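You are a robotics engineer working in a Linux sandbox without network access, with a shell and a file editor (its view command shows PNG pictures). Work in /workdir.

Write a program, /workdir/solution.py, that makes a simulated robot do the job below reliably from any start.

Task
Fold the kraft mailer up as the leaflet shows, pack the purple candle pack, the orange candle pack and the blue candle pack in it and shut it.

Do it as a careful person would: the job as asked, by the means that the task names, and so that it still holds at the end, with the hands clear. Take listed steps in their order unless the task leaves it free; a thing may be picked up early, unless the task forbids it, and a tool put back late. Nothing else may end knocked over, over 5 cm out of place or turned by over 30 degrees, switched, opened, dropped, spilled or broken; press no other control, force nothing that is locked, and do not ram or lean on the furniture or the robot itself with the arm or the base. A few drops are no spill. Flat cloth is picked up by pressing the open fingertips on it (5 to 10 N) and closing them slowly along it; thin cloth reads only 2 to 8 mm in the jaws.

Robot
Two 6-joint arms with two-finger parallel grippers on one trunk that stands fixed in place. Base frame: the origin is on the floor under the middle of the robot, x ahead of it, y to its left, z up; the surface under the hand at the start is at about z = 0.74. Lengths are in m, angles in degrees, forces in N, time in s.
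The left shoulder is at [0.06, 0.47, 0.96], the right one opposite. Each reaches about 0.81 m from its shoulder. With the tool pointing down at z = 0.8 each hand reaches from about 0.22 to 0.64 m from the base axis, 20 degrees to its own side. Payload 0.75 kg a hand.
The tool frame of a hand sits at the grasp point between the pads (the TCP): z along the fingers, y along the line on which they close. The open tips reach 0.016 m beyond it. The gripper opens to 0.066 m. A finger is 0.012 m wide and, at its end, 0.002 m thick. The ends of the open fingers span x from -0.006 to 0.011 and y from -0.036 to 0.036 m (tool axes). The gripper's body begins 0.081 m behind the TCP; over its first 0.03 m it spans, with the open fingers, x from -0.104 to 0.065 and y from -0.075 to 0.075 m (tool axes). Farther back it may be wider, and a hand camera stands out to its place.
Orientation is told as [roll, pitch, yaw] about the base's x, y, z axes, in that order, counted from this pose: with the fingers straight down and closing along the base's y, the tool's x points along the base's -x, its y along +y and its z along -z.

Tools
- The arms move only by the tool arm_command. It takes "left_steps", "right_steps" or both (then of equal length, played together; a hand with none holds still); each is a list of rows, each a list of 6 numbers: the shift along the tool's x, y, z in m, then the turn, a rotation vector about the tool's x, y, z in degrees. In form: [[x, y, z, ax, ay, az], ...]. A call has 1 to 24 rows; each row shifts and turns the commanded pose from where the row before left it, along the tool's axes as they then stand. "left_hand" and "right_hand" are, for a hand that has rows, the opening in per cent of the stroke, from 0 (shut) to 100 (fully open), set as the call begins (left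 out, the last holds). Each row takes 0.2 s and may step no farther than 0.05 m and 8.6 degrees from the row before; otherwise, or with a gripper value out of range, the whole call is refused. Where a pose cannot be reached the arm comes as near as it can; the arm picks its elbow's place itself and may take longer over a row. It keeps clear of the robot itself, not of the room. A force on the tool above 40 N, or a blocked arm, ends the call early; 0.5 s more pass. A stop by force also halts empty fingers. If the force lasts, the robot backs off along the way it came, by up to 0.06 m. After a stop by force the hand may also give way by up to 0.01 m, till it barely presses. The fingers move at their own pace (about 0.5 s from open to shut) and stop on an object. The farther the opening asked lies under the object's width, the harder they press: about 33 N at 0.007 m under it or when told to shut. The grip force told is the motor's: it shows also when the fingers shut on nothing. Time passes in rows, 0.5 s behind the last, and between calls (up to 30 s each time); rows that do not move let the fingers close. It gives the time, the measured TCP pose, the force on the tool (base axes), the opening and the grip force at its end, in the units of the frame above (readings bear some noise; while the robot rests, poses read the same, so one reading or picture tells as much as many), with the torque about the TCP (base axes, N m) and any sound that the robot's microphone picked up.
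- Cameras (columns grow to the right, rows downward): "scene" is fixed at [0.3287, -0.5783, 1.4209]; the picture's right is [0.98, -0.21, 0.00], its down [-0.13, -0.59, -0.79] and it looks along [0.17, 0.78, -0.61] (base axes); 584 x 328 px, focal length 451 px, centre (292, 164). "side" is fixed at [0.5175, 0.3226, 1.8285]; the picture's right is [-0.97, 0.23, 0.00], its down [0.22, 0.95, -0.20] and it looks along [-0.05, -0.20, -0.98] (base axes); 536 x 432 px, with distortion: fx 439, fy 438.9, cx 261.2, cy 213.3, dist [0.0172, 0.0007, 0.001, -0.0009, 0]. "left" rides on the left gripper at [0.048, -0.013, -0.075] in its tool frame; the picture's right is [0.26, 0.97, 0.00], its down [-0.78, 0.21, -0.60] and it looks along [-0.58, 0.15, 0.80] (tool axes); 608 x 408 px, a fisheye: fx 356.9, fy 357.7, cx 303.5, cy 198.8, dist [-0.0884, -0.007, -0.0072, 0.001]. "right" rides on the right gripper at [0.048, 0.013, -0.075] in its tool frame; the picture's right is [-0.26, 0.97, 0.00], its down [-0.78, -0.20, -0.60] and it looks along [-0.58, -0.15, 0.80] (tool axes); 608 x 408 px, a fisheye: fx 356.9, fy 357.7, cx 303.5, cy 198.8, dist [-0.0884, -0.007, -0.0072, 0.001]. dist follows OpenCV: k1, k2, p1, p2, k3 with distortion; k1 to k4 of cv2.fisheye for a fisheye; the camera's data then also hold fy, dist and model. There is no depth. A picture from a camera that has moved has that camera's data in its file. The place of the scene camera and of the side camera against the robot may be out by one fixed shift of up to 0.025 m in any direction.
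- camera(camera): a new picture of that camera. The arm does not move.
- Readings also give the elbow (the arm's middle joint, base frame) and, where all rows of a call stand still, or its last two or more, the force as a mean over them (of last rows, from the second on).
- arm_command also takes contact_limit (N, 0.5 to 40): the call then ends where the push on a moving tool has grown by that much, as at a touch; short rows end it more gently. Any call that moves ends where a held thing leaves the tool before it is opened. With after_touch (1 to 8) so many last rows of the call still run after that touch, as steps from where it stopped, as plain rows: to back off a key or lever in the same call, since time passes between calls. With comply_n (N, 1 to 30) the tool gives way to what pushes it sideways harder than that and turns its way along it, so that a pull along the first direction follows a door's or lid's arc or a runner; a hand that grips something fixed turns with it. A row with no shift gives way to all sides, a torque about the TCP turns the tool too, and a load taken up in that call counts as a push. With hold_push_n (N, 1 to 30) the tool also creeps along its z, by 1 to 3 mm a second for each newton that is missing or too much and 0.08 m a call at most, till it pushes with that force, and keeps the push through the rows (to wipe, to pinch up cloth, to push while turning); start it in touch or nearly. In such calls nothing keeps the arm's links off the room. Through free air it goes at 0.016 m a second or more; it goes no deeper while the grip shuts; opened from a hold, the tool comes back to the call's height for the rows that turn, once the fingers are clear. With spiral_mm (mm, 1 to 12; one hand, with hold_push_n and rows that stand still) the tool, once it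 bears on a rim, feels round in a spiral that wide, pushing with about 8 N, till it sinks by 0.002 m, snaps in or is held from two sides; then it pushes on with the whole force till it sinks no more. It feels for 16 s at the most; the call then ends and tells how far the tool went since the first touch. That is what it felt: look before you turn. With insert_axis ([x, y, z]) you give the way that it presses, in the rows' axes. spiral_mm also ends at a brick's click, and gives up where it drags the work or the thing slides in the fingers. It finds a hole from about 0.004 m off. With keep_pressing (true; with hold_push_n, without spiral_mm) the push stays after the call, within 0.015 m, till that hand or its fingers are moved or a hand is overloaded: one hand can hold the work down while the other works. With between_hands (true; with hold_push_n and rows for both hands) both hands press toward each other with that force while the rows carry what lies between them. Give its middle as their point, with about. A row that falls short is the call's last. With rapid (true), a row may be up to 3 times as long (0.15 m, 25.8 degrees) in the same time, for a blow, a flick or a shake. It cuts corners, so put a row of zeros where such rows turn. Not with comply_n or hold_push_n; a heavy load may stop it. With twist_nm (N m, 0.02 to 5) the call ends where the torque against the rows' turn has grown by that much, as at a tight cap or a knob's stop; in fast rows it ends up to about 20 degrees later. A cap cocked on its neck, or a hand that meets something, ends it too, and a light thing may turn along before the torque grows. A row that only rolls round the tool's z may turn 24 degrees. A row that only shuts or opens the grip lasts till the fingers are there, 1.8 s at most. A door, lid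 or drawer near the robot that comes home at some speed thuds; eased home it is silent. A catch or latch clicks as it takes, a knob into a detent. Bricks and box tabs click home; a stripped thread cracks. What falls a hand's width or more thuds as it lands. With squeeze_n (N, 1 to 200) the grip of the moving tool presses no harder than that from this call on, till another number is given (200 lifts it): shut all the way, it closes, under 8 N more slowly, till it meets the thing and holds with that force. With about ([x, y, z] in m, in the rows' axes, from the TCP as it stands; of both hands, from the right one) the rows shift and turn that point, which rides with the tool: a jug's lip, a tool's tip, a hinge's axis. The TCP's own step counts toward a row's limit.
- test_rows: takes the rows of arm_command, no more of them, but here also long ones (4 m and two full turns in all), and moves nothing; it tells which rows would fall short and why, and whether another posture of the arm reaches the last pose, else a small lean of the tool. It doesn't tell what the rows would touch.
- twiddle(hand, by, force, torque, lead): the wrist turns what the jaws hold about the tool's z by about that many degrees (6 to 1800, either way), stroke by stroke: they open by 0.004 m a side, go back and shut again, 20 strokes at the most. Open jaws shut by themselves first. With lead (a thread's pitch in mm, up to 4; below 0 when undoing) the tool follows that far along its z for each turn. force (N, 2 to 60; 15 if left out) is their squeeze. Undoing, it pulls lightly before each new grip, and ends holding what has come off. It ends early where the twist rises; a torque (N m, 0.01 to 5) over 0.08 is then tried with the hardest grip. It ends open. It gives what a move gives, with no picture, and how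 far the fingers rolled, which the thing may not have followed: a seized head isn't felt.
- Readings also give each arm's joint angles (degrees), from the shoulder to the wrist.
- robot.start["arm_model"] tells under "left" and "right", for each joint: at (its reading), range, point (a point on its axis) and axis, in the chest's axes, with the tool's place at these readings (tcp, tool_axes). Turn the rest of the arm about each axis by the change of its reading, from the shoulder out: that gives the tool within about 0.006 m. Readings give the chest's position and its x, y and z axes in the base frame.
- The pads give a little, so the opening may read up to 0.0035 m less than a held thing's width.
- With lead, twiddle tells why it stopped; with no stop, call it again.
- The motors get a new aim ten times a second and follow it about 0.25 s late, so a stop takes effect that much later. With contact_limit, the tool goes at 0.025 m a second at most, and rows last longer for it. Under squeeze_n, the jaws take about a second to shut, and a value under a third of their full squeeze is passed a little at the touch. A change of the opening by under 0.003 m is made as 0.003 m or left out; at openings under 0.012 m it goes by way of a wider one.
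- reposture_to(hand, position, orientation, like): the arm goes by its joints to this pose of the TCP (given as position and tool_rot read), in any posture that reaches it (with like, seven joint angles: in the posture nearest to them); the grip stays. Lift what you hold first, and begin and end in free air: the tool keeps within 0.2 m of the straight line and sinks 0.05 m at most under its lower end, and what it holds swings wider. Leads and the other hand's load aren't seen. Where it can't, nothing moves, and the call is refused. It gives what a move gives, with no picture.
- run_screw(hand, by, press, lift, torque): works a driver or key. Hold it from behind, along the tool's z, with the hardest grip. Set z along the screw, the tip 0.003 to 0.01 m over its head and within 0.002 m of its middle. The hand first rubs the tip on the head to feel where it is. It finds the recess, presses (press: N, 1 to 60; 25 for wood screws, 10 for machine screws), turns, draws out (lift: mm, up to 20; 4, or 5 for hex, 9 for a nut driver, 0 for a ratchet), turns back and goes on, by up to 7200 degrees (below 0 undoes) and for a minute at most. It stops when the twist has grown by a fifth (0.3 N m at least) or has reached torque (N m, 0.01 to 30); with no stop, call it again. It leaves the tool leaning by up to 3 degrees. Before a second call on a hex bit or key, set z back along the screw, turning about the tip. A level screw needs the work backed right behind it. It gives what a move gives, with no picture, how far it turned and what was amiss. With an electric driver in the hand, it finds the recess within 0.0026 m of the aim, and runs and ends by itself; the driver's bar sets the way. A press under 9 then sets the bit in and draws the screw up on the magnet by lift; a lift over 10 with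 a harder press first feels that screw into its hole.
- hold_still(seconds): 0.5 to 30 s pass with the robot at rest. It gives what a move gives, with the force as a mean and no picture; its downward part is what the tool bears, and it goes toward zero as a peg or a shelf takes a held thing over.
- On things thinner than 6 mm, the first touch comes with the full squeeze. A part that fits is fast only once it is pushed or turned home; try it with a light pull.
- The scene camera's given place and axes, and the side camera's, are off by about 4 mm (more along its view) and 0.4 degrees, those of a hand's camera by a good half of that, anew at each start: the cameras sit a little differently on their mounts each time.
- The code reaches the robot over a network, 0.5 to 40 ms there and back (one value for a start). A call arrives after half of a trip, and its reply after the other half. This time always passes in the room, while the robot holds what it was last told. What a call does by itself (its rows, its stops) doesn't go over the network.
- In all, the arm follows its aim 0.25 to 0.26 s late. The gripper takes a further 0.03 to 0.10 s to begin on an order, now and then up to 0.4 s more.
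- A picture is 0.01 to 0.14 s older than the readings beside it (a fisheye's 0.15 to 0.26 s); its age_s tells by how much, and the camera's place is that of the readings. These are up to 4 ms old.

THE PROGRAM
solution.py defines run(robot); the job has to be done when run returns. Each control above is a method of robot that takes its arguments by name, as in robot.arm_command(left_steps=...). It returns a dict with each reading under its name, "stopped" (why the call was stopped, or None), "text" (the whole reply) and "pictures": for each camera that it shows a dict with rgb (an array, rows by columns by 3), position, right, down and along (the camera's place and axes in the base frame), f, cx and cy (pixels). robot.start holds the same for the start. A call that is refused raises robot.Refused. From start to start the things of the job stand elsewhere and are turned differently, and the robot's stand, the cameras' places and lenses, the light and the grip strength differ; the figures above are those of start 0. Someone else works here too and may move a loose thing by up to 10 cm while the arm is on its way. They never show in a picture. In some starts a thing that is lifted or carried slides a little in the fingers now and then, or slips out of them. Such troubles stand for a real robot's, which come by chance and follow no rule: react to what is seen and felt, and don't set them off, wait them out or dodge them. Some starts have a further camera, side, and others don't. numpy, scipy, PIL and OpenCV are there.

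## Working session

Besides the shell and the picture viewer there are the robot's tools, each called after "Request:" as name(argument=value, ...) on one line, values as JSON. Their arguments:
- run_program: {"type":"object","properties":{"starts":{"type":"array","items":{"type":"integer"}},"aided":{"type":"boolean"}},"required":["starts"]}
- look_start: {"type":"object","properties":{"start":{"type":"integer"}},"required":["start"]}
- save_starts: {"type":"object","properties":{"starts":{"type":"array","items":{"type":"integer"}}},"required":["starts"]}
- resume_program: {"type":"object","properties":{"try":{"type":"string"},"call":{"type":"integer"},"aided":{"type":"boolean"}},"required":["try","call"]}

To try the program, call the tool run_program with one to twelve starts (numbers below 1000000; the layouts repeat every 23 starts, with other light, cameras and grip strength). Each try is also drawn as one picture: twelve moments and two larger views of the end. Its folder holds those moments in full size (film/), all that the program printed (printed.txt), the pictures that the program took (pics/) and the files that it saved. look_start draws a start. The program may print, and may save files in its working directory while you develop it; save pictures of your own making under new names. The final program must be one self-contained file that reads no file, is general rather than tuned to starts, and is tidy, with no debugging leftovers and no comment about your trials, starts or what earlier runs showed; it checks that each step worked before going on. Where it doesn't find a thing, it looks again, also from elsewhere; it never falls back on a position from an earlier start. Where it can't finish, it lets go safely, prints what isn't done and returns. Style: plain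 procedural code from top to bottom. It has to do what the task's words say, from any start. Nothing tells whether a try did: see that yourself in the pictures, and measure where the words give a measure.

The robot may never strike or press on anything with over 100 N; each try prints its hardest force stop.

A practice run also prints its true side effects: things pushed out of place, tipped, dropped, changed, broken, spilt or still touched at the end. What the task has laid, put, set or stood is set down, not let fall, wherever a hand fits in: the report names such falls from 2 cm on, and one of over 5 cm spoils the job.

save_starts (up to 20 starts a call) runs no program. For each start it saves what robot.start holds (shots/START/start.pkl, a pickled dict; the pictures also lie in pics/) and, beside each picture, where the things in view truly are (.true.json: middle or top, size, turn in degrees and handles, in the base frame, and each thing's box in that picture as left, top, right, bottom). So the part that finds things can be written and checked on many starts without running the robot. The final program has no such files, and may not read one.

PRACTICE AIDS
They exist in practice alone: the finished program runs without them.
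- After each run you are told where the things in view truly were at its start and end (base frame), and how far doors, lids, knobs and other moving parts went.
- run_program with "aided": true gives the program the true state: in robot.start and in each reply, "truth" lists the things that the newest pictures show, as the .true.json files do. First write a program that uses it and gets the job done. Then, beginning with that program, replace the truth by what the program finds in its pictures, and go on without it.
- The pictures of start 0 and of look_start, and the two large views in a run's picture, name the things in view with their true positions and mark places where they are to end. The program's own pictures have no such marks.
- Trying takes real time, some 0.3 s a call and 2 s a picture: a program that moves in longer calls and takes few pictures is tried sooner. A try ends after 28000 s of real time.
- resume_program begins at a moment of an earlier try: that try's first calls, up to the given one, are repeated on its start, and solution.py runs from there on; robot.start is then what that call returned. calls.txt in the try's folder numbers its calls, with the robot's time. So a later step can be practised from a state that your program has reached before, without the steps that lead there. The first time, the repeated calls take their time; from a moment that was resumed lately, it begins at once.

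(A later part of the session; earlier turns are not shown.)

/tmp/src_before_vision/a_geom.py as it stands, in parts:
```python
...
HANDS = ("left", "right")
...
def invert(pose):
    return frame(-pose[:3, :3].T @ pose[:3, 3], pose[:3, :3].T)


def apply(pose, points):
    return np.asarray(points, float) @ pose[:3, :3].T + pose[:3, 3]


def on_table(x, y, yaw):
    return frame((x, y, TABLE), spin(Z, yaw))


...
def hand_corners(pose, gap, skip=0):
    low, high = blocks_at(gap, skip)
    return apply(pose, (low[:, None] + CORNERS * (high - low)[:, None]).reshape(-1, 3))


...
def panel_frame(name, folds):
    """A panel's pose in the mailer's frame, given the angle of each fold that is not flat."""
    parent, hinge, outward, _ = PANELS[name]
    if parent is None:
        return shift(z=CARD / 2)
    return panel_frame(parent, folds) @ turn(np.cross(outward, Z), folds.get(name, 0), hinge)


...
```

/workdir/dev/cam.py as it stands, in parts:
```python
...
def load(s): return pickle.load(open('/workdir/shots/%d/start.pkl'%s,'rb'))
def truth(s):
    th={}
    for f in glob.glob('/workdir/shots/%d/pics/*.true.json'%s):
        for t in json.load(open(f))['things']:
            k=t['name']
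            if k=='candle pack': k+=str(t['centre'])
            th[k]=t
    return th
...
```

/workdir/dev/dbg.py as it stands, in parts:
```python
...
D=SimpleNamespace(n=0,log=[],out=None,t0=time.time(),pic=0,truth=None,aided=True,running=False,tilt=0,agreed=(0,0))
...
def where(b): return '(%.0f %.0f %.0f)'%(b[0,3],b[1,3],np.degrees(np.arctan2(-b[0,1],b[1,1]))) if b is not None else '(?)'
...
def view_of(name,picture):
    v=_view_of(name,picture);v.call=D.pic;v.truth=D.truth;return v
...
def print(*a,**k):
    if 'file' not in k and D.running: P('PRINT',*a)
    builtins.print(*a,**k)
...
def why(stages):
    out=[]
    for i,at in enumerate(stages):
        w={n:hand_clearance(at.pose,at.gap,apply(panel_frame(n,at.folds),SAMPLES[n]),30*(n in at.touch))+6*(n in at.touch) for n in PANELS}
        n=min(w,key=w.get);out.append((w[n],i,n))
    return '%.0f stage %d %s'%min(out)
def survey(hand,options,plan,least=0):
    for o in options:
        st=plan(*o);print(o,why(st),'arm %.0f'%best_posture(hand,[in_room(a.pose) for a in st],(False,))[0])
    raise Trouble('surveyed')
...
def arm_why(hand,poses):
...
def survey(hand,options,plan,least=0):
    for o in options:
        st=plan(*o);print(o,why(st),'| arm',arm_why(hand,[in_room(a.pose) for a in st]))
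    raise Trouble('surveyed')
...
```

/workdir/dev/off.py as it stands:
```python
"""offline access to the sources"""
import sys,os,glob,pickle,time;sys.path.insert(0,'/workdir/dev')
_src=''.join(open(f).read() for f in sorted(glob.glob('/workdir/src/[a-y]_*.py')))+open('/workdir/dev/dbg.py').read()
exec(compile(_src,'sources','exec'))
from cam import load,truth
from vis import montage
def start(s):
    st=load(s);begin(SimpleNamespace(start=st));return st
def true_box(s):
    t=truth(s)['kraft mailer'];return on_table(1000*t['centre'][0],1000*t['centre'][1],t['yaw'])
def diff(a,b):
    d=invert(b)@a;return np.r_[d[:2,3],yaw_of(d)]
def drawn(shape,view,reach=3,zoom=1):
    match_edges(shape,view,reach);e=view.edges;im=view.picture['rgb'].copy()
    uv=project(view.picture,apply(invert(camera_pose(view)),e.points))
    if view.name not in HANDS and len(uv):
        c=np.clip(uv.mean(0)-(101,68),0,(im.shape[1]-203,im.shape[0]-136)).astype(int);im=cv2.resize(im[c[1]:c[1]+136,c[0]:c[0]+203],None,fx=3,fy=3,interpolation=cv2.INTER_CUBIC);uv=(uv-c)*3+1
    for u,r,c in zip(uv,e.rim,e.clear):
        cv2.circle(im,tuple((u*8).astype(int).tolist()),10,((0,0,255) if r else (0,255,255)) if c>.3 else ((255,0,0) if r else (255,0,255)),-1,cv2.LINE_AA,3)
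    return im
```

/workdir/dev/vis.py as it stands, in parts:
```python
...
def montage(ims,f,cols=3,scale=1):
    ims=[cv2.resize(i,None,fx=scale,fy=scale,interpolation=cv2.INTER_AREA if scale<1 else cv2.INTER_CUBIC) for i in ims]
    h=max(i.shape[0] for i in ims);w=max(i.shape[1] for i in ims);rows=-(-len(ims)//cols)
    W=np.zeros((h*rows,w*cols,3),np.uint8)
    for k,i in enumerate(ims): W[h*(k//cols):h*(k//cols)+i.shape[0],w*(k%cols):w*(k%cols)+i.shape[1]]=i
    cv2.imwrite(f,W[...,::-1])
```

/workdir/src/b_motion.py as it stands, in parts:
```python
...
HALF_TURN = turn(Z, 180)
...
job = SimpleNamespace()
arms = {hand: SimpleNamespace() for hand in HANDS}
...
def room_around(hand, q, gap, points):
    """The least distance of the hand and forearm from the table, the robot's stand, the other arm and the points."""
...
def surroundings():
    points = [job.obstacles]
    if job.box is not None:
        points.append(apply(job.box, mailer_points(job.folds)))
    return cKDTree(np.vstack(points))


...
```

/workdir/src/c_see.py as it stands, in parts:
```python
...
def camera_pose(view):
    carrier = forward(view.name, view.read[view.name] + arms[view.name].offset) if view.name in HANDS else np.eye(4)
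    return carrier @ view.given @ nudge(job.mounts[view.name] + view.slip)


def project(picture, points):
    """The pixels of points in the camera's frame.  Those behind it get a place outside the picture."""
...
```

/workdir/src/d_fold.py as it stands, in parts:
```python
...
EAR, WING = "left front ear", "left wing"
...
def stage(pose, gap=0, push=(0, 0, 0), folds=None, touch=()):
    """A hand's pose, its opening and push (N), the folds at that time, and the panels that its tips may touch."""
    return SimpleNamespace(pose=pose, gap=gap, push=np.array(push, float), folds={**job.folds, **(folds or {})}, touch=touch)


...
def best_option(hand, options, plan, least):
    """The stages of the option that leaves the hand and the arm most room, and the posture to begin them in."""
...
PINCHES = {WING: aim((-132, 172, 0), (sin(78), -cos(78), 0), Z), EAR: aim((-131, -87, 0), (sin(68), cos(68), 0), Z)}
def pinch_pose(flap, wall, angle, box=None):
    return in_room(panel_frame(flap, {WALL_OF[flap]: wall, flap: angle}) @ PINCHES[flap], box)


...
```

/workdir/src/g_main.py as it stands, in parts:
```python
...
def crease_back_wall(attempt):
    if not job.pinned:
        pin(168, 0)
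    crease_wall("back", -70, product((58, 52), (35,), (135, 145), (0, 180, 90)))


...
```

```bash
cd /workdir; cat dev/dry.py; sed -n 170,180p runs/082_start3/calls.txt | cut -c1-400; ls runs/082_start3 runs/082_start3/pics | head -30; cat dev/vis.py dev/mont.py
```

```text
"""dry run of solution.py: kinematics only"""
import sys,os,pickle;sys.path.insert(0,'/workdir');os.makedirs('/tmp/dry',exist_ok=True);os.chdir('/tmp/dry')
import solution as S,numpy as np,time
from scipy.spatial.transform import Rotation as Rot
class Dry:
    Refused=Exception
    def __init__(s,st):
        s.start=pickle.load(open('/workdir/shots/%d/start.pkl'%st,'rb'));sys.path.insert(0,'/workdir/dev');import cam
        s.start['truth']=list(cam.truth(st).values());s.r={k:v for k,v in s.start.items() if k not in('pictures','truth')}
    def reply(s,dt):
        r=dict(S.job.reading);r.pop('pictures',0);r['clock']=r['clock']+dt;r['stopped']=None;r['text']=''
        for h in S.HANDS:
            q=S.arms[h].goal-S.arms[h].offset if not hasattr(s,'like') or s.like[0]!=h else s.like[1];p=S.forward(h,q)@S.frame(-S.TIP)
            r[h+'_position']=p[:3,3]/1000;r[h+'_tool_rot']=Rot.from_matrix(p[:3,:3]@S.DOWN).as_euler('xyz',degrees=True);r[h+'_joint angles']=np.insert(q*S.JOINT_SIGN[h],2,0)
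        s.__dict__.pop('like',0);return r
    def arm_command(s,**k):
        n=len(k.get('left_steps') or k.get('right_steps'));r=s.reply(.5+.2*n)
        for h in S.HANDS:
            if h+'_hand' in k: r[h+'_finger_gap']=max(.002,k[h+'_hand']*.00066)
            for row in k.get(h+'_steps',[]): assert np.linalg.norm(row[:3])<=.05 and np.linalg.norm(row[3:])<=8.6,row
        return r
    def reposture_to(s,hand,like,**k):
        s.like=(hand,np.array(like)[[0,1,3,4,5,6]]*S.JOINT_SIGN[hand]);return s.reply(3)
    def hold_still(s,seconds): return s.reply(seconds)
    def camera(s,camera): return dict(pictures={camera:s.start['pictures'].get(camera)},truth=[dict(name='x',now=9)])
S.D.dry=True
S.run(Dry(int(sys.argv[1]) if len(sys.argv)>1 else 3));print(open('/tmp/dry/out.txt').read())
170 230.4 s camera
171 230.4 s camera
172 230.4 s camera
173 232.7 s arm_command
174 233.8 s arm_command
175 234.5 s arm_command
176 235.2 s arm_command
177 236.5 s arm_command
178 237.2 s reposture_to
179 238.6 s arm_command
180 240.3 s arm_command
runs/082_start3:
calls.txt
film
film.png
log.pkl
mark_back.pkl
mark_calibrated.pkl
mark_front.pkl
out.txt
pics
printed.txt
solution.py

runs/082_start3/pics:
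000_left.json
000_left.png
000_right.json
000_right.png
000_scene.json
000_scene.png
000_side.json
000_side.png
004_left.json
004_left.png
011_left.json
011_left.png
019_left.json
019_left.png
025_left.json
025_left.png
from lib import *
from cam import *
from scipy import ndimage as ndi
HALF=[(0,-108.3),(5.5,-109.8),(9.5,-113.6),None,(12,-119),(99,-119),None,(102,-117.7),(127,-115.7),(149,-101.5),(149,-61),(145.5,-57.3),None,(151,-55.3),(169,-55.3),None,(172,-51.7),(239.3,-48),(239.3,-39),None,(239.3,-16),(239.3,16),None,(239.3,39),(239.3,48),(172,51.7),None,(169,55.3),(151,55.3),None,(145.5,57.3),(149,61),(149,101.5),(127,115.7),(108,117.3),None,(110,126.5),(125,138),(137,151),(149,168),(149,199.5),(95,219.5),None,(88,229),(88,266),(84.5,277),(77,283),(70,284.5),(0,284.5)]
TH=.003
def outline(half=None,ds=4):
    half=half or HALF;P=[];N=[]
    for a,b in zip(half,half[1:]):
        if a is None or b is None: continue
        a=np.array(a,float);b=np.array(b,float);L=np.linalg.norm(b-a);t=(b-a)/L;n=max(1,int(L/ds))
        for i in range(n):
            for s in(1,-1):
                P.append((a+(b-a)*(i+.5)/n)*[s,1]);N.append([t[1]*s,-t[0]])
    return np.c_[np.array(P)/1000,np.zeros(len(P))],np.c_[np.array(N),np.zeros(len(P))]
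def campose(p):
    R=np.array([p['right'],p['down'],p['along']]).T;u,_,v=np.linalg.svd(R);return T(p['position'],u@v)
def withpose(p,C):
    q=dict(p);q['position']=C[:3,3];q['right'],q['down'],q['along']=C[:3,:3].T;return q
def feat(rgb):
    f=cv2.GaussianBlur(rgb.astype(np.float32),(0,0),.8)
    return np.log(f[...,0]+6)-.5*np.log(f[...,2]+6)-.5*np.log(f[...,1]+6),f.mean(2)
def step(C,d): return C@T(d[:3],rv(d[3:]))
def pnp(pic,C,half=None,ranges=(45,35,25,16,10,6,4,3,3),dbg=None):
    """C: camera pose in the blank's frame"""
    P0,N=outline(half);k,g=feat(pic['rgb']);H,W=k.shape
    bright=np.percentile(g,80);bad=ndi.binary_dilation(ndi.binary_opening(g<.5*bright,iterations=3),iterations=3).astype(np.float32)
    for rg in ranges:
        P=P0.copy();P[:,2]=np.where(((C[:3,3]-P)*N).sum(1)>0,0,TH)
        q=withpose(pic,C);uv=project(q,P);tn=project(q,P+.001*np.cross([0,0,1],N))-uv
        n=np.c_[tn[:,1],-tn[:,0]];n/=np.linalg.norm(n,axis=1)[:,None];n*=np.sign(((project(q,P+.001*N)-uv)*n).sum(1))[:,None]
        s=np.arange(-rg-4,rg+4.1,.5);X=(uv[:,None]+s[None,:,None]*n[:,None]).astype(np.float32)
        K=cv2.remap(k,X[...,0],X[...,1],cv2.INTER_LINEAR);B=cv2.remap(bad,X[...,0],X[...,1],cv2.INTER_LINEAR,borderValue=1)
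        G=-ndi.gaussian_filter1d(K,2.5,axis=1,order=1)*(ndi.maximum_filter1d(B,7,axis=1)<.1)
        Gw=G*np.exp(-.5*(s/rg)**2);Gw[:,:8]=0;Gw[:,-8:]=0
        j=Gw.argmax(1).clip(1,len(s)-2);i=np.arange(len(j));a,b,c=G[i,j-1],G[i,j],G[i,j+1]
        good=(b>.018)&(b>=a*.97)&(b>=c*.97)&(a>0)&(c>0)&(((P-C[:3,3])@C[:3,2])>.02)
        e=s[j]+.5*np.clip(.5*(a-c)/(a-2*b+c-1e-9),-1,1)
        J=np.stack([((project(withpose(pic,step(C,d)),P)-uv)*n).sum(1)/1e-5 for d in np.eye(6)*1e-5],1)
        J,e=J[good],e[good]
        if len(e)<15: return C,None
        pr=np.diag(1/np.array([.02]*3+[.1]*3)**2)*(max(1,rg/3)**2*4 if rg>5 else .3)
        d=np.zeros(6)
        for it in range(8):
            r=e-J@d;w=1/(1+(r/max(.6,rg/5))**2);A=(J.T*w)@J+pr;d=np.linalg.solve(A,(J.T*w)@e)
        C=step(C,d)
    if dbg is not None:
        im=pic['rgb'].copy()
        for u,gd in zip(uv,good):
            if 0<=u[0]<W and 0<=u[1]<H: im[int(u[1]+.5)%H,int(u[0]+.5)%W]=(0,0,255) if gd else (255,0,0)
        dbg.append(im)
    vis=(B[:,len(s)//2]<.1).sum()
    return C,dict(n=int((abs(r)<1.5).sum()),vis=int(vis),rms=float(np.sqrt((w*r*r).sum()/w.sum())),cov=np.linalg.inv(A))
def montage(ims,f,cols=3,scale=1):
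    ims=[cv2.resize(i,None,fx=scale,fy=scale,interpolation=cv2.INTER_AREA if scale<1 else cv2.INTER_CUBIC) for i in ims]
    h=max(i.shape[0] for i in ims);w=max(i.shape[1] for i in ims);rows=-(-len(ims)//cols)
    W=np.zeros((h*rows,w*cols,3),np.uint8)
    for k,i in enumerate(ims): W[h*(k//cols):h*(k//cols)+i.shape[0],w*(k%cols):w*(k%cols)+i.shape[1]]=i
    cv2.imwrite(f,W[...,::-1])
import sys;sys.path.insert(0,'/workdir/dev')
from vis import *
d=sys.argv[1];d=sorted(glob.glob('/workdir/runs/%03d_*'%int(d)))[0] if d.isdigit() else d
L=pickle.load(open(d+'/log.pkl','rb'))['log']
idx=eval(sys.argv[2]) if len(sys.argv)>2 else range(len(L))
ims=[]
for i in idx:
    im=L[i]['pic']['rgb'].copy();cv2.putText(im,'%d %s'%(i,L[i]['tag']),(5,20),0,.7,(255,0,0),2);ims.append(im)
montage(ims,'/workdir/m1.png',cols=int(sys.argv[3]) if len(sys.argv)>3 else 3,scale=float(sys.argv[4]) if len(sys.argv)>4 else .8)
```

```bash
cd /workdir; ls runs/082_start3/pics | grep png | tr '\n' ' ' | cut -c1-900; echo; grep -n camera runs/082_start3/calls.txt | cut -d' ' -f1 | cut -d: -f2 | tr '\n' ' ' | cut -c1-700; head -5 runs/082_start3/calls.txt; cat runs/082_start3/pics/011_left.json | head -30
```

```text
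000_left.png 000_right.png 000_scene.png 000_side.png 004_left.png 011_left.png 019_left.png 025_left.png 031_left.png 039_left.png 046_left.png 053_left.png 060_left.png 069_right.png 077_right.png 084_right.png 091_right.png 098_right.png 105_right.png 114_right.png 122_right.png 126_scene.png 127_side.png 133_scene.png 134_side.png 135_right.png 140_right.png 144_scene.png 145_side.png 146_left.png 147_right.png 151_scene.png 152_side.png 153_left.png 154_right.png 165_scene.png 166_side.png 167_left.png 168_right.png 172_scene.png 173_side.png 174_left.png 175_right.png 186_scene.png 187_side.png 188_left.png 189_right.png 193_scene.png 194_side.png 195_left.png 196_right.png 212_scene.png 213_side.png 214_left.png 215_right.png 219_scene.png 220_side.png 221_left.png 222_right.png 232_scene.png 233_side.png 234_left.png 235_right.png 240_scene.png 241_side.png 242_left.png 243_right

4 10 16 21 26 32 38 44 50 58 64 70 76 82 88 95 101 105 106 112 113 114 118 122 123 124 125 129 130 131 132 142 143 144 145 149 150 151 152 162 163 164 165 169 170 171 172 187 188 189 190 194 195 196 197 207 208 209 210 215 216 217 218 228 229 230 231 235 236 237 238 248 249 250 251 255 256 257 258 268 269 270 271 277 278 279 280 286 287 288 308 309 310 311 317 318 319 320 327 328 329 330 337 348 349 350 351 355 356 357 358 366 367 368 389 390 391 392 396 397 398 399 406 407 408 409 415 422 423 424 432 433 434 435 439 440 441 442 452 453 454 455 459 460 461 462 472 473 474 475 
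1 0.8 s reposture_to
2 1.5 s reposture_to
3 2.5 s hold_still
4 2.5 s camera
5 6.1 s arm_command
{"position": [0.2928, -0.0005, 0.9772], "right": [-0.3576, 0.9069, 0.2232], "down": [0.7499, 0.1363, 0.6473], "along": [0.5566, 0.3989, -0.7288], "f": 356.9, "cx": 303.5, "cy": 198.8, "fy": 357.7, "dist": [-0.0884, -0.007, -0.0072, 0.001], "model": "fisheye", "age_s": 0.207}
```

```bash
cd /workdir; cat >> dev/off.py <<'E'
def rundir(no,s=None): return sorted(glob.glob('/workdir/runs/%03d_start%s'%(no,'*' if s is None else s))+glob.glob('/workdir/runs/%03d_*'%no)*(s is None))[0]
def state(no,s,name):
    st=pickle.load(open(rundir(no,s)+'/mark_%s.pkl'%name,'rb'));job.reading=st['reading'];vars(job).update(st['job'])
    for h in HANDS: vars(arms[h]).update(st['arms'][h])
    D.out=sys.stdout
def logged(no,s,i):
    """the views of a log entry, with the job's state of that time"""
    d=rundir(no,s);e=pickle.load(open(d+'/log.pkl','rb'))['log'][i]
    calls=[int(l.split()[0]) for l in open(d+'/calls.txt') if l.strip().endswith('camera')]
    files=sorted((f for f in glob.glob(d+'/pics/*.png') if not os.path.basename(f).startswith('000')),key=lambda f:int(os.path.basename(f).split('_')[0]))
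    at=dict(zip(calls[::-1],files[::-1]));views=[]
    for v in e['views']:
        rgb=cv2.imread(at[v['call']])[...,::-1].copy()
        if 'picture' not in v: views.append(SimpleNamespace(name=v['name'],picture=dict(rgb=rgb)));continue
        red,green,blue=np.moveaxis(cv2.GaussianBlur(rgb.astype(np.float32),(0,0),0.7)+8,2,0)
        views.append(SimpleNamespace(**{**v,'picture':dict(v['picture'],rgb=rgb)},slip=np.zeros(6),brown=(red-blue)/(red+blue)+(red-green)/(red+green),light=np.log(red+green)))
    if 'off' in e:
        job.mounts=e['mounts'];job.box=e['box'];job.folds=dict(e['folds'])
        for h in HANDS: arms[h].offset=e['off'][h]
    return views,e
E
cat > dev/mont.py <<'E'
"""mont.py RUN START 'indices' [cols] [scale] [cams]"""
import sys;sys.path.insert(0,'/workdir/dev')
from off import *
no,s=int(sys.argv[1]),(None if sys.argv[2]=='-' else sys.argv[2]);ims=[]
for i in eval(sys.argv[3]):
    views,e=logged(no,s,i)
    for v in views:
        if len(sys.argv)>6 and v.name not in sys.argv[6].split(','): continue
        im=v.picture['rgb'].copy();cv2.putText(im,'%d %s'%(i,e['tag']),(5,20),0,.7,(255,0,0),2);ims.append(im)
montage(ims,'/workdir/m1.png',cols=int(sys.argv[4]) if len(sys.argv)>4 else 3,scale=float(sys.argv[5]) if len(sys.argv)>5 else .8)
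E
cat > /tmp/t1.py <<'E'
import sys;sys.path.insert(0,'/workdir/dev')
import off;from off import *
for s in (0,12,14):
    state(82,s,'back');print(s,where(job.box),job.folds['back'],job.pinned)
    def ch(hand,options,plan,least=-5):
        try: survey(hand,options,plan)
        except Trouble: pass
        st,q=best_option(hand,options2,plan,-30)
        pts=surroundings();print('room start',room_around(hand,arms[hand].goal,66,pts),'target',room_around(hand,q,66,pts),room_around(hand,q,0,pts),q)
        raise Trouble
    off.choose=ch;options2=list(product((58, 52), (35,), (135, 145), (0, 180, 90)))
    try: crease_back_wall(0)
    except Trouble as e: print(e)
E
python3 /tmp/t1.py 2>&1 | grep -v option
```

```text
0 (397 242 -93) 75.79607089834178 True
(58, 35, 135, 0) -2 stage 2 left wing | arm 1 q2=69@0 / -12 q5=-117@0
(58, 35, 135, 180) -3 stage 2 left wing | arm -0 q2=70@0 / -12 q5=-117@0
(58, 35, 135, 90) -3 stage 2 left wing | arm -0 q2=70@0 / -12 q5=-117@0
(58, 35, 145, 0) -7 stage 2 left wing | arm 10 q2=60@0 / -0 q5=-105@0
(58, 35, 145, 180) -7 stage 2 left wing | arm 9 q2=61@0 / -1 q5=-106@0
(58, 35, 145, 90) -9 stage 2 left wing | arm 9 q2=61@0 / -0 q5=-105@0
(52, 35, 135, 0) -6 stage 2 left wing | arm 7 q2=63@0 / -5 q5=-110@0
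(52, 35, 135, 180) -9 stage 2 left wing | arm 6 q2=64@0 / -6 q5=-111@0
(52, 35, 135, 90) -9 stage 2 left wing | arm 7 q2=63@0 / -6 q5=-111@0
(52, 35, 145, 0) -10 stage 2 left wing | arm 14 q2=56@0 / 5 q5=-100@0
(52, 35, 145, 180) -14 stage 2 left wing | arm 14 q2=56@0 / 4 q5=-101@0
(52, 35, 145, 90) -13 stage 2 left wing | arm 14 q2=56@0 / 5 q5=-100@0
room start 88.78706986798797 target 9.9778978658156 27.144543163601288 [  -1.4809   69.0441   36.7556  -40.6896  116.655  -137.7088]

12 (391 241 -92) 73.1539909372204 True
(58, 35, 135, 0) -6 stage 2 left wing | arm 4 q2=66@0 / -8 q5=-113@0
(58, 35, 135, 180) -6 stage 2 left wing | arm 3 q2=67@0 / -9 q5=-114@0
(58, 35, 135, 90) -8 stage 2 left wing | arm 3 q2=67@0 / -9 q5=-114@0
(58, 35, 145, 0) -10 stage 2 left wing | arm 12 q2=58@0 / 2 q5=-103@0
(58, 35, 145, 180) -10 stage 2 left wing | arm 11 q2=59@0 / 2 q5=-103@0
(58, 35, 145, 90) -15 stage 2 left wing | arm 11 q2=59@0 / 2 q5=-103@0
(52, 35, 135, 0) -10 stage 2 left wing | arm 10 q2=60@0 / -2 q5=-107@0
(52, 35, 135, 180) -11 stage 2 left wing | arm 9 q2=61@0 / -3 q5=-108@0
(52, 35, 135, 90) -12 stage 2 left wing | arm 9 q2=61@0 / -3 q5=-108@0
(52, 35, 145, 0) -13 stage 2 left wing | arm 16 q2=54@0 / 7 q5=-98@0
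(52, 35, 145, 180) -14 stage 3 left wing | arm 16 q2=54@0 / 7 q5=-98@0
(52, 35, 145, 90) -15 stage 2 left wing | arm 16 q2=54@0 / 7 q5=-98@0
room start 92.38799657510421 target 8.759185816444724 26.99318037564985 [ -1.2973  66.8125  41.5152 -40.615  114.0472  43.2246]

14 (383 238 -100) 74.42229637881772 True
(58, 35, 135, 0) -4 stage 2 left wing | arm -9 q2=79@0 / -22 q5=-127@0
(58, 35, 135, 180) -3 stage 2 left wing | arm far0
(58, 35, 135, 90) -5 stage 2 left wing | arm far0
(58, 35, 145, 0) -9 stage 2 left wing | arm 5 q2=65@0 / -6 q5=-111@0
(58, 35, 145, 180) -8 stage 2 left wing | arm 4 q2=66@0 / -7 q5=-112@0
(58, 35, 145, 90) -11 stage 2 left wing | arm 4 q2=66@0 / -6 q5=-111@0
(52, 35, 135, 0) -8 stage 2 left wing | arm 2 q2=68@0 / -12 q5=-117@0
(52, 35, 135, 180) -9 stage 2 left wing | arm 1 q2=69@0 / -12 q5=-117@0
(52, 35, 135, 90) -11 stage 2 left wing | arm 1 q2=69@0 / -12 q5=-117@0
(52, 35, 145, 0) -12 stage 2 left wing | arm 10 q2=60@0 / -0 q5=-105@0
(52, 35, 145, 180) -14 stage 2 left wing | arm 10 q2=60@0 / -1 q5=-106@0
(52, 35, 145, 90) -14 stage 2 left wing | arm 10 q2=60@0 / -1 q5=-106@0
room start 110.20438174746666 target 4.960854152953217 20.59319021135088 [ -2.7016  65.8739  43.3674 -42.0723 111.6391  41.7557]
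```

```bash
cd /workdir; grep -n -A22 "^def swing_back_wall" /tmp/src_before_vision/d_fold.py; grep -n "BACK_SWING" /tmp/src_before_vision/*.py; for r in 06{0,1,2,3,4,5,6,7,8,9} 05{0,1,2,3,4,5,6,7,8,9}; do grep -h -E "creased|held|swung|back" runs/${r}_*/out.txt | head -4 | sed "s/^/$r /" | cut -c1-170; done | head -30
```

```text
234:def swing_back_wall(place):
235-    """Takes the blank to a place by its raised wing and swings the back wall over, with the lid in line."""
236-    swing = [pinch_pose(WING, wall, wing, place)
237-             for wall, wing in ((0, 50), (15, 50), (30, 45), (50, 35), (70, 20), (95, 8), (112, 0), (128, 0), (142, 0))]
238-    roll = take_flap(WING, swing)
239-    move("left", [swing[0] @ roll], 20)
240-    job.box = place
241-    pin(168, 0)
242-    move("left", [pose @ roll for pose in swing[1:]], 20)
243-    wait(6)
244-    snap("side", "swung", False)
245-    move("left", [pinch_pose(WING, wall, 0, place) @ roll for wall in (128, 112, 95, 80)], 20)
246-    grip("left", 30)
247-    withdraw("left")
248-    job.folds.update({"back": 77, WING: 10})
249-
250-
251-def wall_face(end, angle, x, height):
252-    """A place on the outer face of the front or back wall, and the face's normal."""
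253-    pose = panel_frame(end, {end: angle})
254-    return apply(pose, (x, ENDS[end] * (WALL_HINGE + height), -CARD / 2)), -pose[:3, 2]
255-
256-
060 #157 t247 creased l 48 -12 29 | err -2 -3 -6 | F 2 -3 14 | gap 0.0 q [ -43 21 124 13 11 -19
060 #159 t256 [6] held side (387 242 -92) fr=146 ba=92 Lfrea=-24 Rfrea=-24 Rbaea=-25
061 #174 t291 [0] held left (385 239 -92) fr=87 ba=84 Lfrea=-3 Lbaea=122 Lwi=10 Rfrea=-10 Rbaea=-25
061 #196 t332 [6] held left (379 240 -89) fr=79 ba=92 Lfrea=138 Lbaea=71 Rfrea=-10 Rbaea=-25
062 #174 t291 [0] held left (385 239 -92) fr=87 ba=84 Lfrea=-3 Lbaea=122 Lwi=10 Rfrea=-10 Rbaea=-25
062 #196 t331 [6] held left (381 240 -90) fr=79 ba=92 Lfrea=138 Lbaea=71 Rfrea=-10 Rbaea=-25
064 #249 t395   !! arm_command stopped in row 1 (left hand): the held thing left the tool; the commanded pose is now the measured one ['stopped in row 1 (left hand): the 
064 #250 t397   !! reposture_to stopped (left hand): the held thing left the tool; the commanded pose is now the measured one ['stopped (left hand): the held thing left t
065 #174 t291 [0] held left (385 239 -92) fr=87 ba=80 Lfrea=-3 Lbaea=140 Lwi=10 Rfrea=-10 Rbaea=-25
065 #196 t325 [6] held left (381 240 -90) fr=84 ba=92 Lfrea=172 Lbaea=82 Rfrea=-10 Rbaea=-25
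068 #316 t494 [2] held left (373 171 86) fr=89 ba=89 Lfrea=90 Lou=90 Lto=93 Lin=86 Rfrea=-10 Rbaea=172
068 #328 t514 [5] held left (371 170 87) fr=90 ba=89 Lbaea=90 Lou=90 Lto=93 Lin=86 Rfrea=53 Rbaea=102
069 #318 t494 [2] held left (371 169 87) fr=90 ba=87 Lfrea=90 Lou=90 Lto=93 Lin=86 Rfrea=-10 Rbaea=172
069 #330 t514 [5] held left (369 168 88) fr=90 ba=88 Lbaea=90 Lou=90 Lto=93 Lin=86 Rfrea=172 Rbaea=102
069 #374 t573   !! arm_command stopped in row 4 (left hand): the held thing left the tool; the commanded pose is now the measured one ['stopped in row 4 (left hand): the 
054 #174 t275 [12] swung side (381 246 -93) fr=26 ba=135 li=8 Lfrea=28
054 #178 t281 [13] swung side (381 246 -93) fr=26 ba=76 Lwi=9
054 #178 t281 MARK swung
054 #184 t295 creased l -73 9 34 | err -3 -2 -2 | F 1 2 21 | gap 0.0 q [ -10 36 100 -27 70 54
057 #119 t203 [18] swung side (375 246 -93) fr=21 ba=132 li=8 Lfrea=27 Lwi=6
057 #123 t209 [19] swung scene (375 246 -93) fr=21 ba=72 Lwi=10
057 #124 t209 [20] swung side (375 246 -93) fr=21 ba=72 Lwi=10
057 #124 t209 MARK swung
059 #75 t111 [7] swung side (413 237 -107) fr=92 Lfrea=13
059 #117 t185 [12] swung side (390 243 -92) fr=49 ba=135 li=6 Lfrea=23 Lwi=3
059 #121 t190 [13] swung scene (390 243 -92) fr=49 ba=76 Lwi=10
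059 #122 t190 [14] swung side (390 243 -92) fr=49 ba=76 Lwi=10
```

```bash
cd /workdir; cat > /tmp/t1.py <<'E'
import sys;sys.path.insert(0,'/workdir/dev')
import off;from off import *
state(82,0,'back');job.folds.update(front=51);job.folds[EAR]=27
base=((0, 52), (15, 50), (30, 45), (50, 35), (70, 20), (95, 8), (112, 0), (128, -8), (142, -18))
for place in ((400,240,-94),(388,240,-102),(400,240,-100),(410,240,-90),(400,255,-98)):
  job.box=on_table(*place)
  for ext in ((),((152,-24),),((152,-24),(162,-32)),((152,-18),(162,-18))):
    sw=base+ext
    w,a=sw[-1];f={**job.folds,'back':w,WING:a}
    st=stage(panel_frame(WING,f)@PINCHES[WING],2,folds=f,touch=(WING,))
    print(place,sw[-1],why([st]),'low %.0f'%hand_corners(st.pose,2)[:,2].min(),*[arm_why('left',[pinch_pose(WING,w,a)@r for w,a in sw]) for r in (np.eye(4),HALF_TURN)],sep=' | ')
E
python3 /tmp/t1.py 2>&1 | grep -v option
```

```text
(400, 240, -94) | (142, -18) | 16 stage 0 left wing | low 45 | 8 q2=62@0 / -34 q6=209@8 | -34 q6=209@8 / 7 q2=63@0
(400, 240, -94) | (152, -24) | 16 stage 0 left wing | low 39 | 8 q2=62@0 / -46 q6=221@9 | -46 q6=221@9 / 7 q2=63@0
(400, 240, -94) | (162, -32) | 6 stage 0 left front ear | low 41 | 8 q2=62@0 / -57 q6=232@10 | -57 q6=232@10 / 7 q2=63@0
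(400, 240, -94) | (162, -18) | -3 stage 0 left front ear | low 5 | 7 table@10 / -66 q6=241@10 | -67 q6=242@10 / 7 q2=63@0
(388, 240, -102) | (142, -18) | 16 stage 0 left wing | low 45 | 2 q2=68@0 / -32 q6=207@8 | -32 q6=207@8 / 0 q2=70@0
(388, 240, -102) | (152, -24) | 16 stage 0 left wing | low 39 | 2 q2=68@0 / -43 q6=218@9 | -44 q6=219@9 / 0 q2=70@0
(388, 240, -102) | (162, -32) | 6 stage 0 left front ear | low 41 | 2 q2=68@0 / -54 q6=229@10 | -55 q6=230@10 / 0 q2=70@0
(388, 240, -102) | (162, -18) | -3 stage 0 left front ear | low 5 | 2 q2=68@0 / -62 q6=237@10 | -62 q6=237@10 / 0 q2=70@0
(400, 240, -100) | (142, -18) | 16 stage 0 left wing | low 45 | -0 q2=70@0 / -31 q6=206@8 | -31 q6=206@8 / -3 q2=73@0
(400, 240, -100) | (152, -24) | 16 stage 0 left wing | low 39 | -0 q2=70@0 / -43 q6=218@9 | -43 q6=218@9 / -3 q2=73@0
(400, 240, -100) | (162, -32) | 6 stage 0 left front ear | low 41 | -0 q2=70@0 / -54 q6=229@10 | -54 q6=229@10 / -3 q2=73@0
(400, 240, -100) | (162, -18) | -3 stage 0 left front ear | low 5 | -0 q2=70@0 / -61 q6=236@10 | -62 q6=237@10 / -3 q2=73@0
(410, 240, -90) | (142, -18) | 16 stage 0 left wing | low 45 | 10 q2=60@0 / -35 q6=210@8 | -35 q6=210@8 / 9 q2=61@0
(410, 240, -90) | (152, -24) | 16 stage 0 left wing | low 39 | 10 q2=60@0 / -47 q6=222@9 | -47 q6=222@9 / 9 q2=61@0
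(410, 240, -90) | (162, -32) | 6 stage 0 left front ear | low 41 | 10 q2=60@0 / -57 q6=232@10 | -58 q6=233@10 / 9 q2=61@0
(410, 240, -90) | (162, -18) | -3 stage 0 left front ear | low 5 | 7 table@10 / -68 q6=243@10 | -69 q6=244@10 / 8 table@10
(400, 255, -98) | (142, -18) | 16 stage 0 left wing | low 45 | 3 q2=67@0 / -32 q6=207@8 | -32 q6=207@8 / 2 q2=68@0
(400, 255, -98) | (152, -24) | 16 stage 0 left wing | low 39 | 3 q2=67@0 / -44 q6=219@9 | -44 q6=219@9 / 2 q2=68@0
(400, 255, -98) | (162, -32) | 6 stage 0 left front ear | low 41 | 3 q2=67@0 / -55 q6=230@10 | -55 q6=230@10 / 2 q2=68@0
(400, 255, -98) | (162, -18) | -3 stage 0 left front ear | low 5 | 3 q2=67@0 / -63 q6=238@10 | -63 q6=238@10 / 2 q2=68@0
```

```bash
cd /workdir; cat > /tmp/t2.py <<'E'
import sys;sys.path.insert(0,'/workdir/dev')
from off import *
ims=[logged(82,s,1)[0][0].picture['rgb'] for s in (0,3,12,14,16,22)]
montage(ims,'/workdir/m1.png',3,.85)
E
python3 /tmp/t2.py; cat dev/e30.py dev/e29.py dev/e28.py | head -60
```

```text
def run(robot):
    resume(robot,'079_start12/mark_tuck.pkl');guarded(go)
def see(tag=''): snap('scene',tag);snap('side',tag)
def go():
    shut_lid();see();park('left');see();wait(10);see();mark('shut')

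def run(robot):
    resume(robot,'077_start12/mark_back.pkl');guarded(go)
def see(tag=''): snap('scene',tag);snap('side',tag)
def go():
    carry_mailer([on_table(392,132,-88)]);park('left');see();mark('third')
    for layer,c in enumerate(((369,-212),(433,-210),(497,-209))):
        take_pack(frame((*c,787),spin(Z,-88)),16);lay_pack(layer,16);snap('right','laid');true_packs('right')
    park('right');see();mark('packed')
    clamp_front((50,60))
    twist_flap(WING,70,product((172,),(15,25,35),(1,-1)));job.folds[WING]=34;pinch_wing()
    twist_flap('tuck',92,product((-55,-10),(35,45,25),(1,-1)));unpin();park('right');see('rest');mark('tuck')
    shut_lid();park('left');see();wait(10);see();mark('shut')

def run(robot):
    resume(robot,'078_start12/mark_wing2.pkl');unpin();park('left');park('right');home={h:arms[h].goal for h in HANDS};F=dict(job.folds)
    for place in product((385,400),(135,160),(-85,-100)):
        job.box=on_table(*place);out=[]
        def t(name,folds,f,*a):
            job.folds={**F,**folds};r=score_of(f,*a);out.append('%s %.0f'%(name,r[0]));return r
        for h in HANDS: arms[h].goal=home[h]
        for layer in (0,2): t('lay',{},lay_pack,layer,16)
        t('shut',{'tuck':48},shut_lid)
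        r=t('clamp',{},clamp_front,(50,60))
        if r[2] is not None: arms['right'].goal=r[2]
        t('twist',{WING:0},twist_flap,WING,70,product((172,),(15,25,35),(1,-1)));t('pinch',{WING:32},pinch_wing);t('tuck',{},twist_flap,'tuck',92,product((-55,-10),(35,45,25),(1,-1)))
        print(place,*out,flush=True)
```

View /workdir/m1.png

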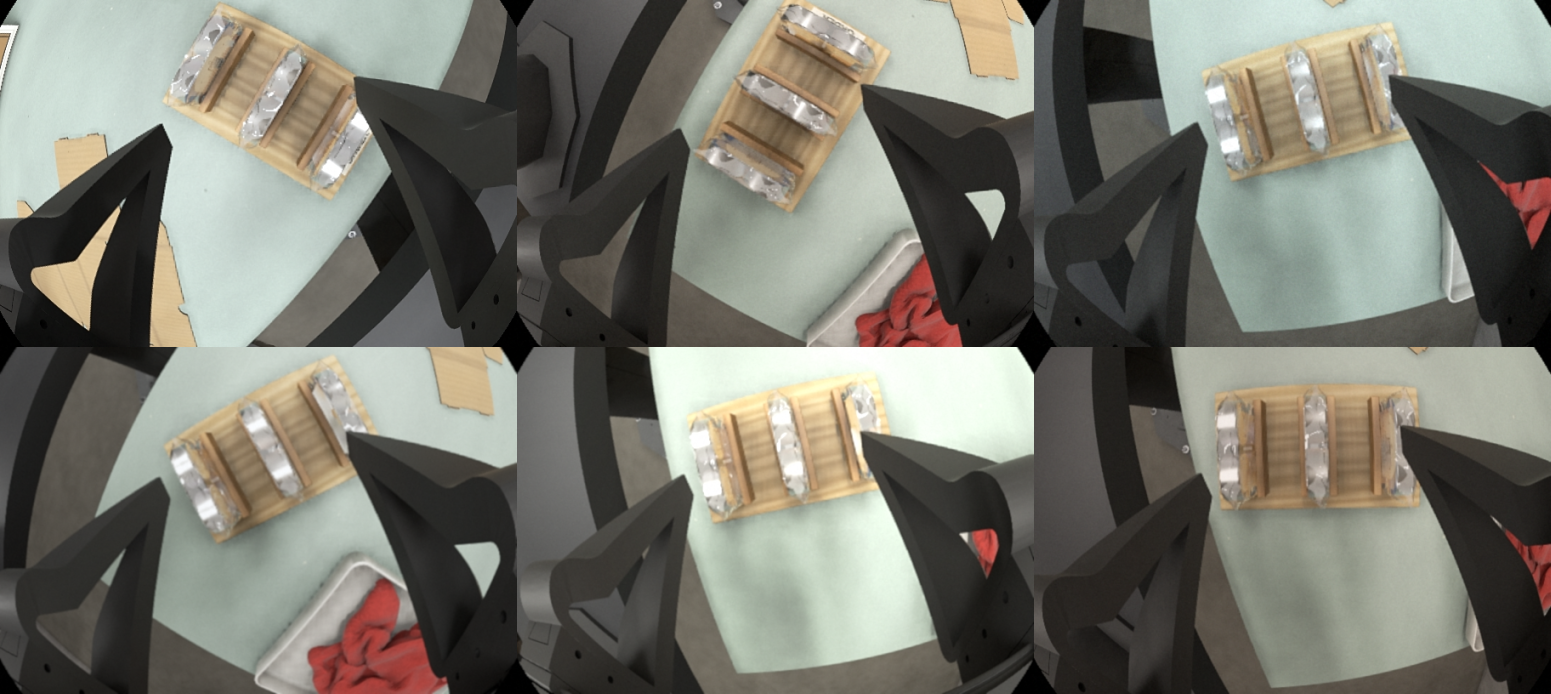

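```bash
cd /workdir; cat > /tmp/t2.py <<'E'
import sys;sys.path.insert(0,'/workdir/dev')
from off import *
ims=[]
for s in (0,3,12,14,16,22,5,9):
    st=start(s);t=truth(s)['order rack'];v=view_of('scene',st['pictures']['scene'])
    u=project(v.picture,apply(invert(camera_pose(v)),1000*np.array(t['centre'])+(0,0,30))).astype(int)
    im=np.pad(v.picture['rgb'],((100,100),(100,100),(0,0)));ims.append(im[u[1]+40:u[1]+160,u[0]+20:u[0]+180])
montage(ims,'/workdir/m1.png',4,2.4)
E
python3 /tmp/t2.py; python3 - <<'E'
import json,glob
for s in (0,3,12):
    t=json.load(open(glob.glob('/workdir/shots/%d/pics/*scene*.true.json'%s)[0]))
    t=t if isinstance(t,list) else list(t.values())[0]
    print([x for x in t if 'candle' in x['name']][:3])
E
```

```text
Traceback (most recent call last):
  File "<stdin>", line 5, in <module>
TypeError: 'float' object is not iterable
```

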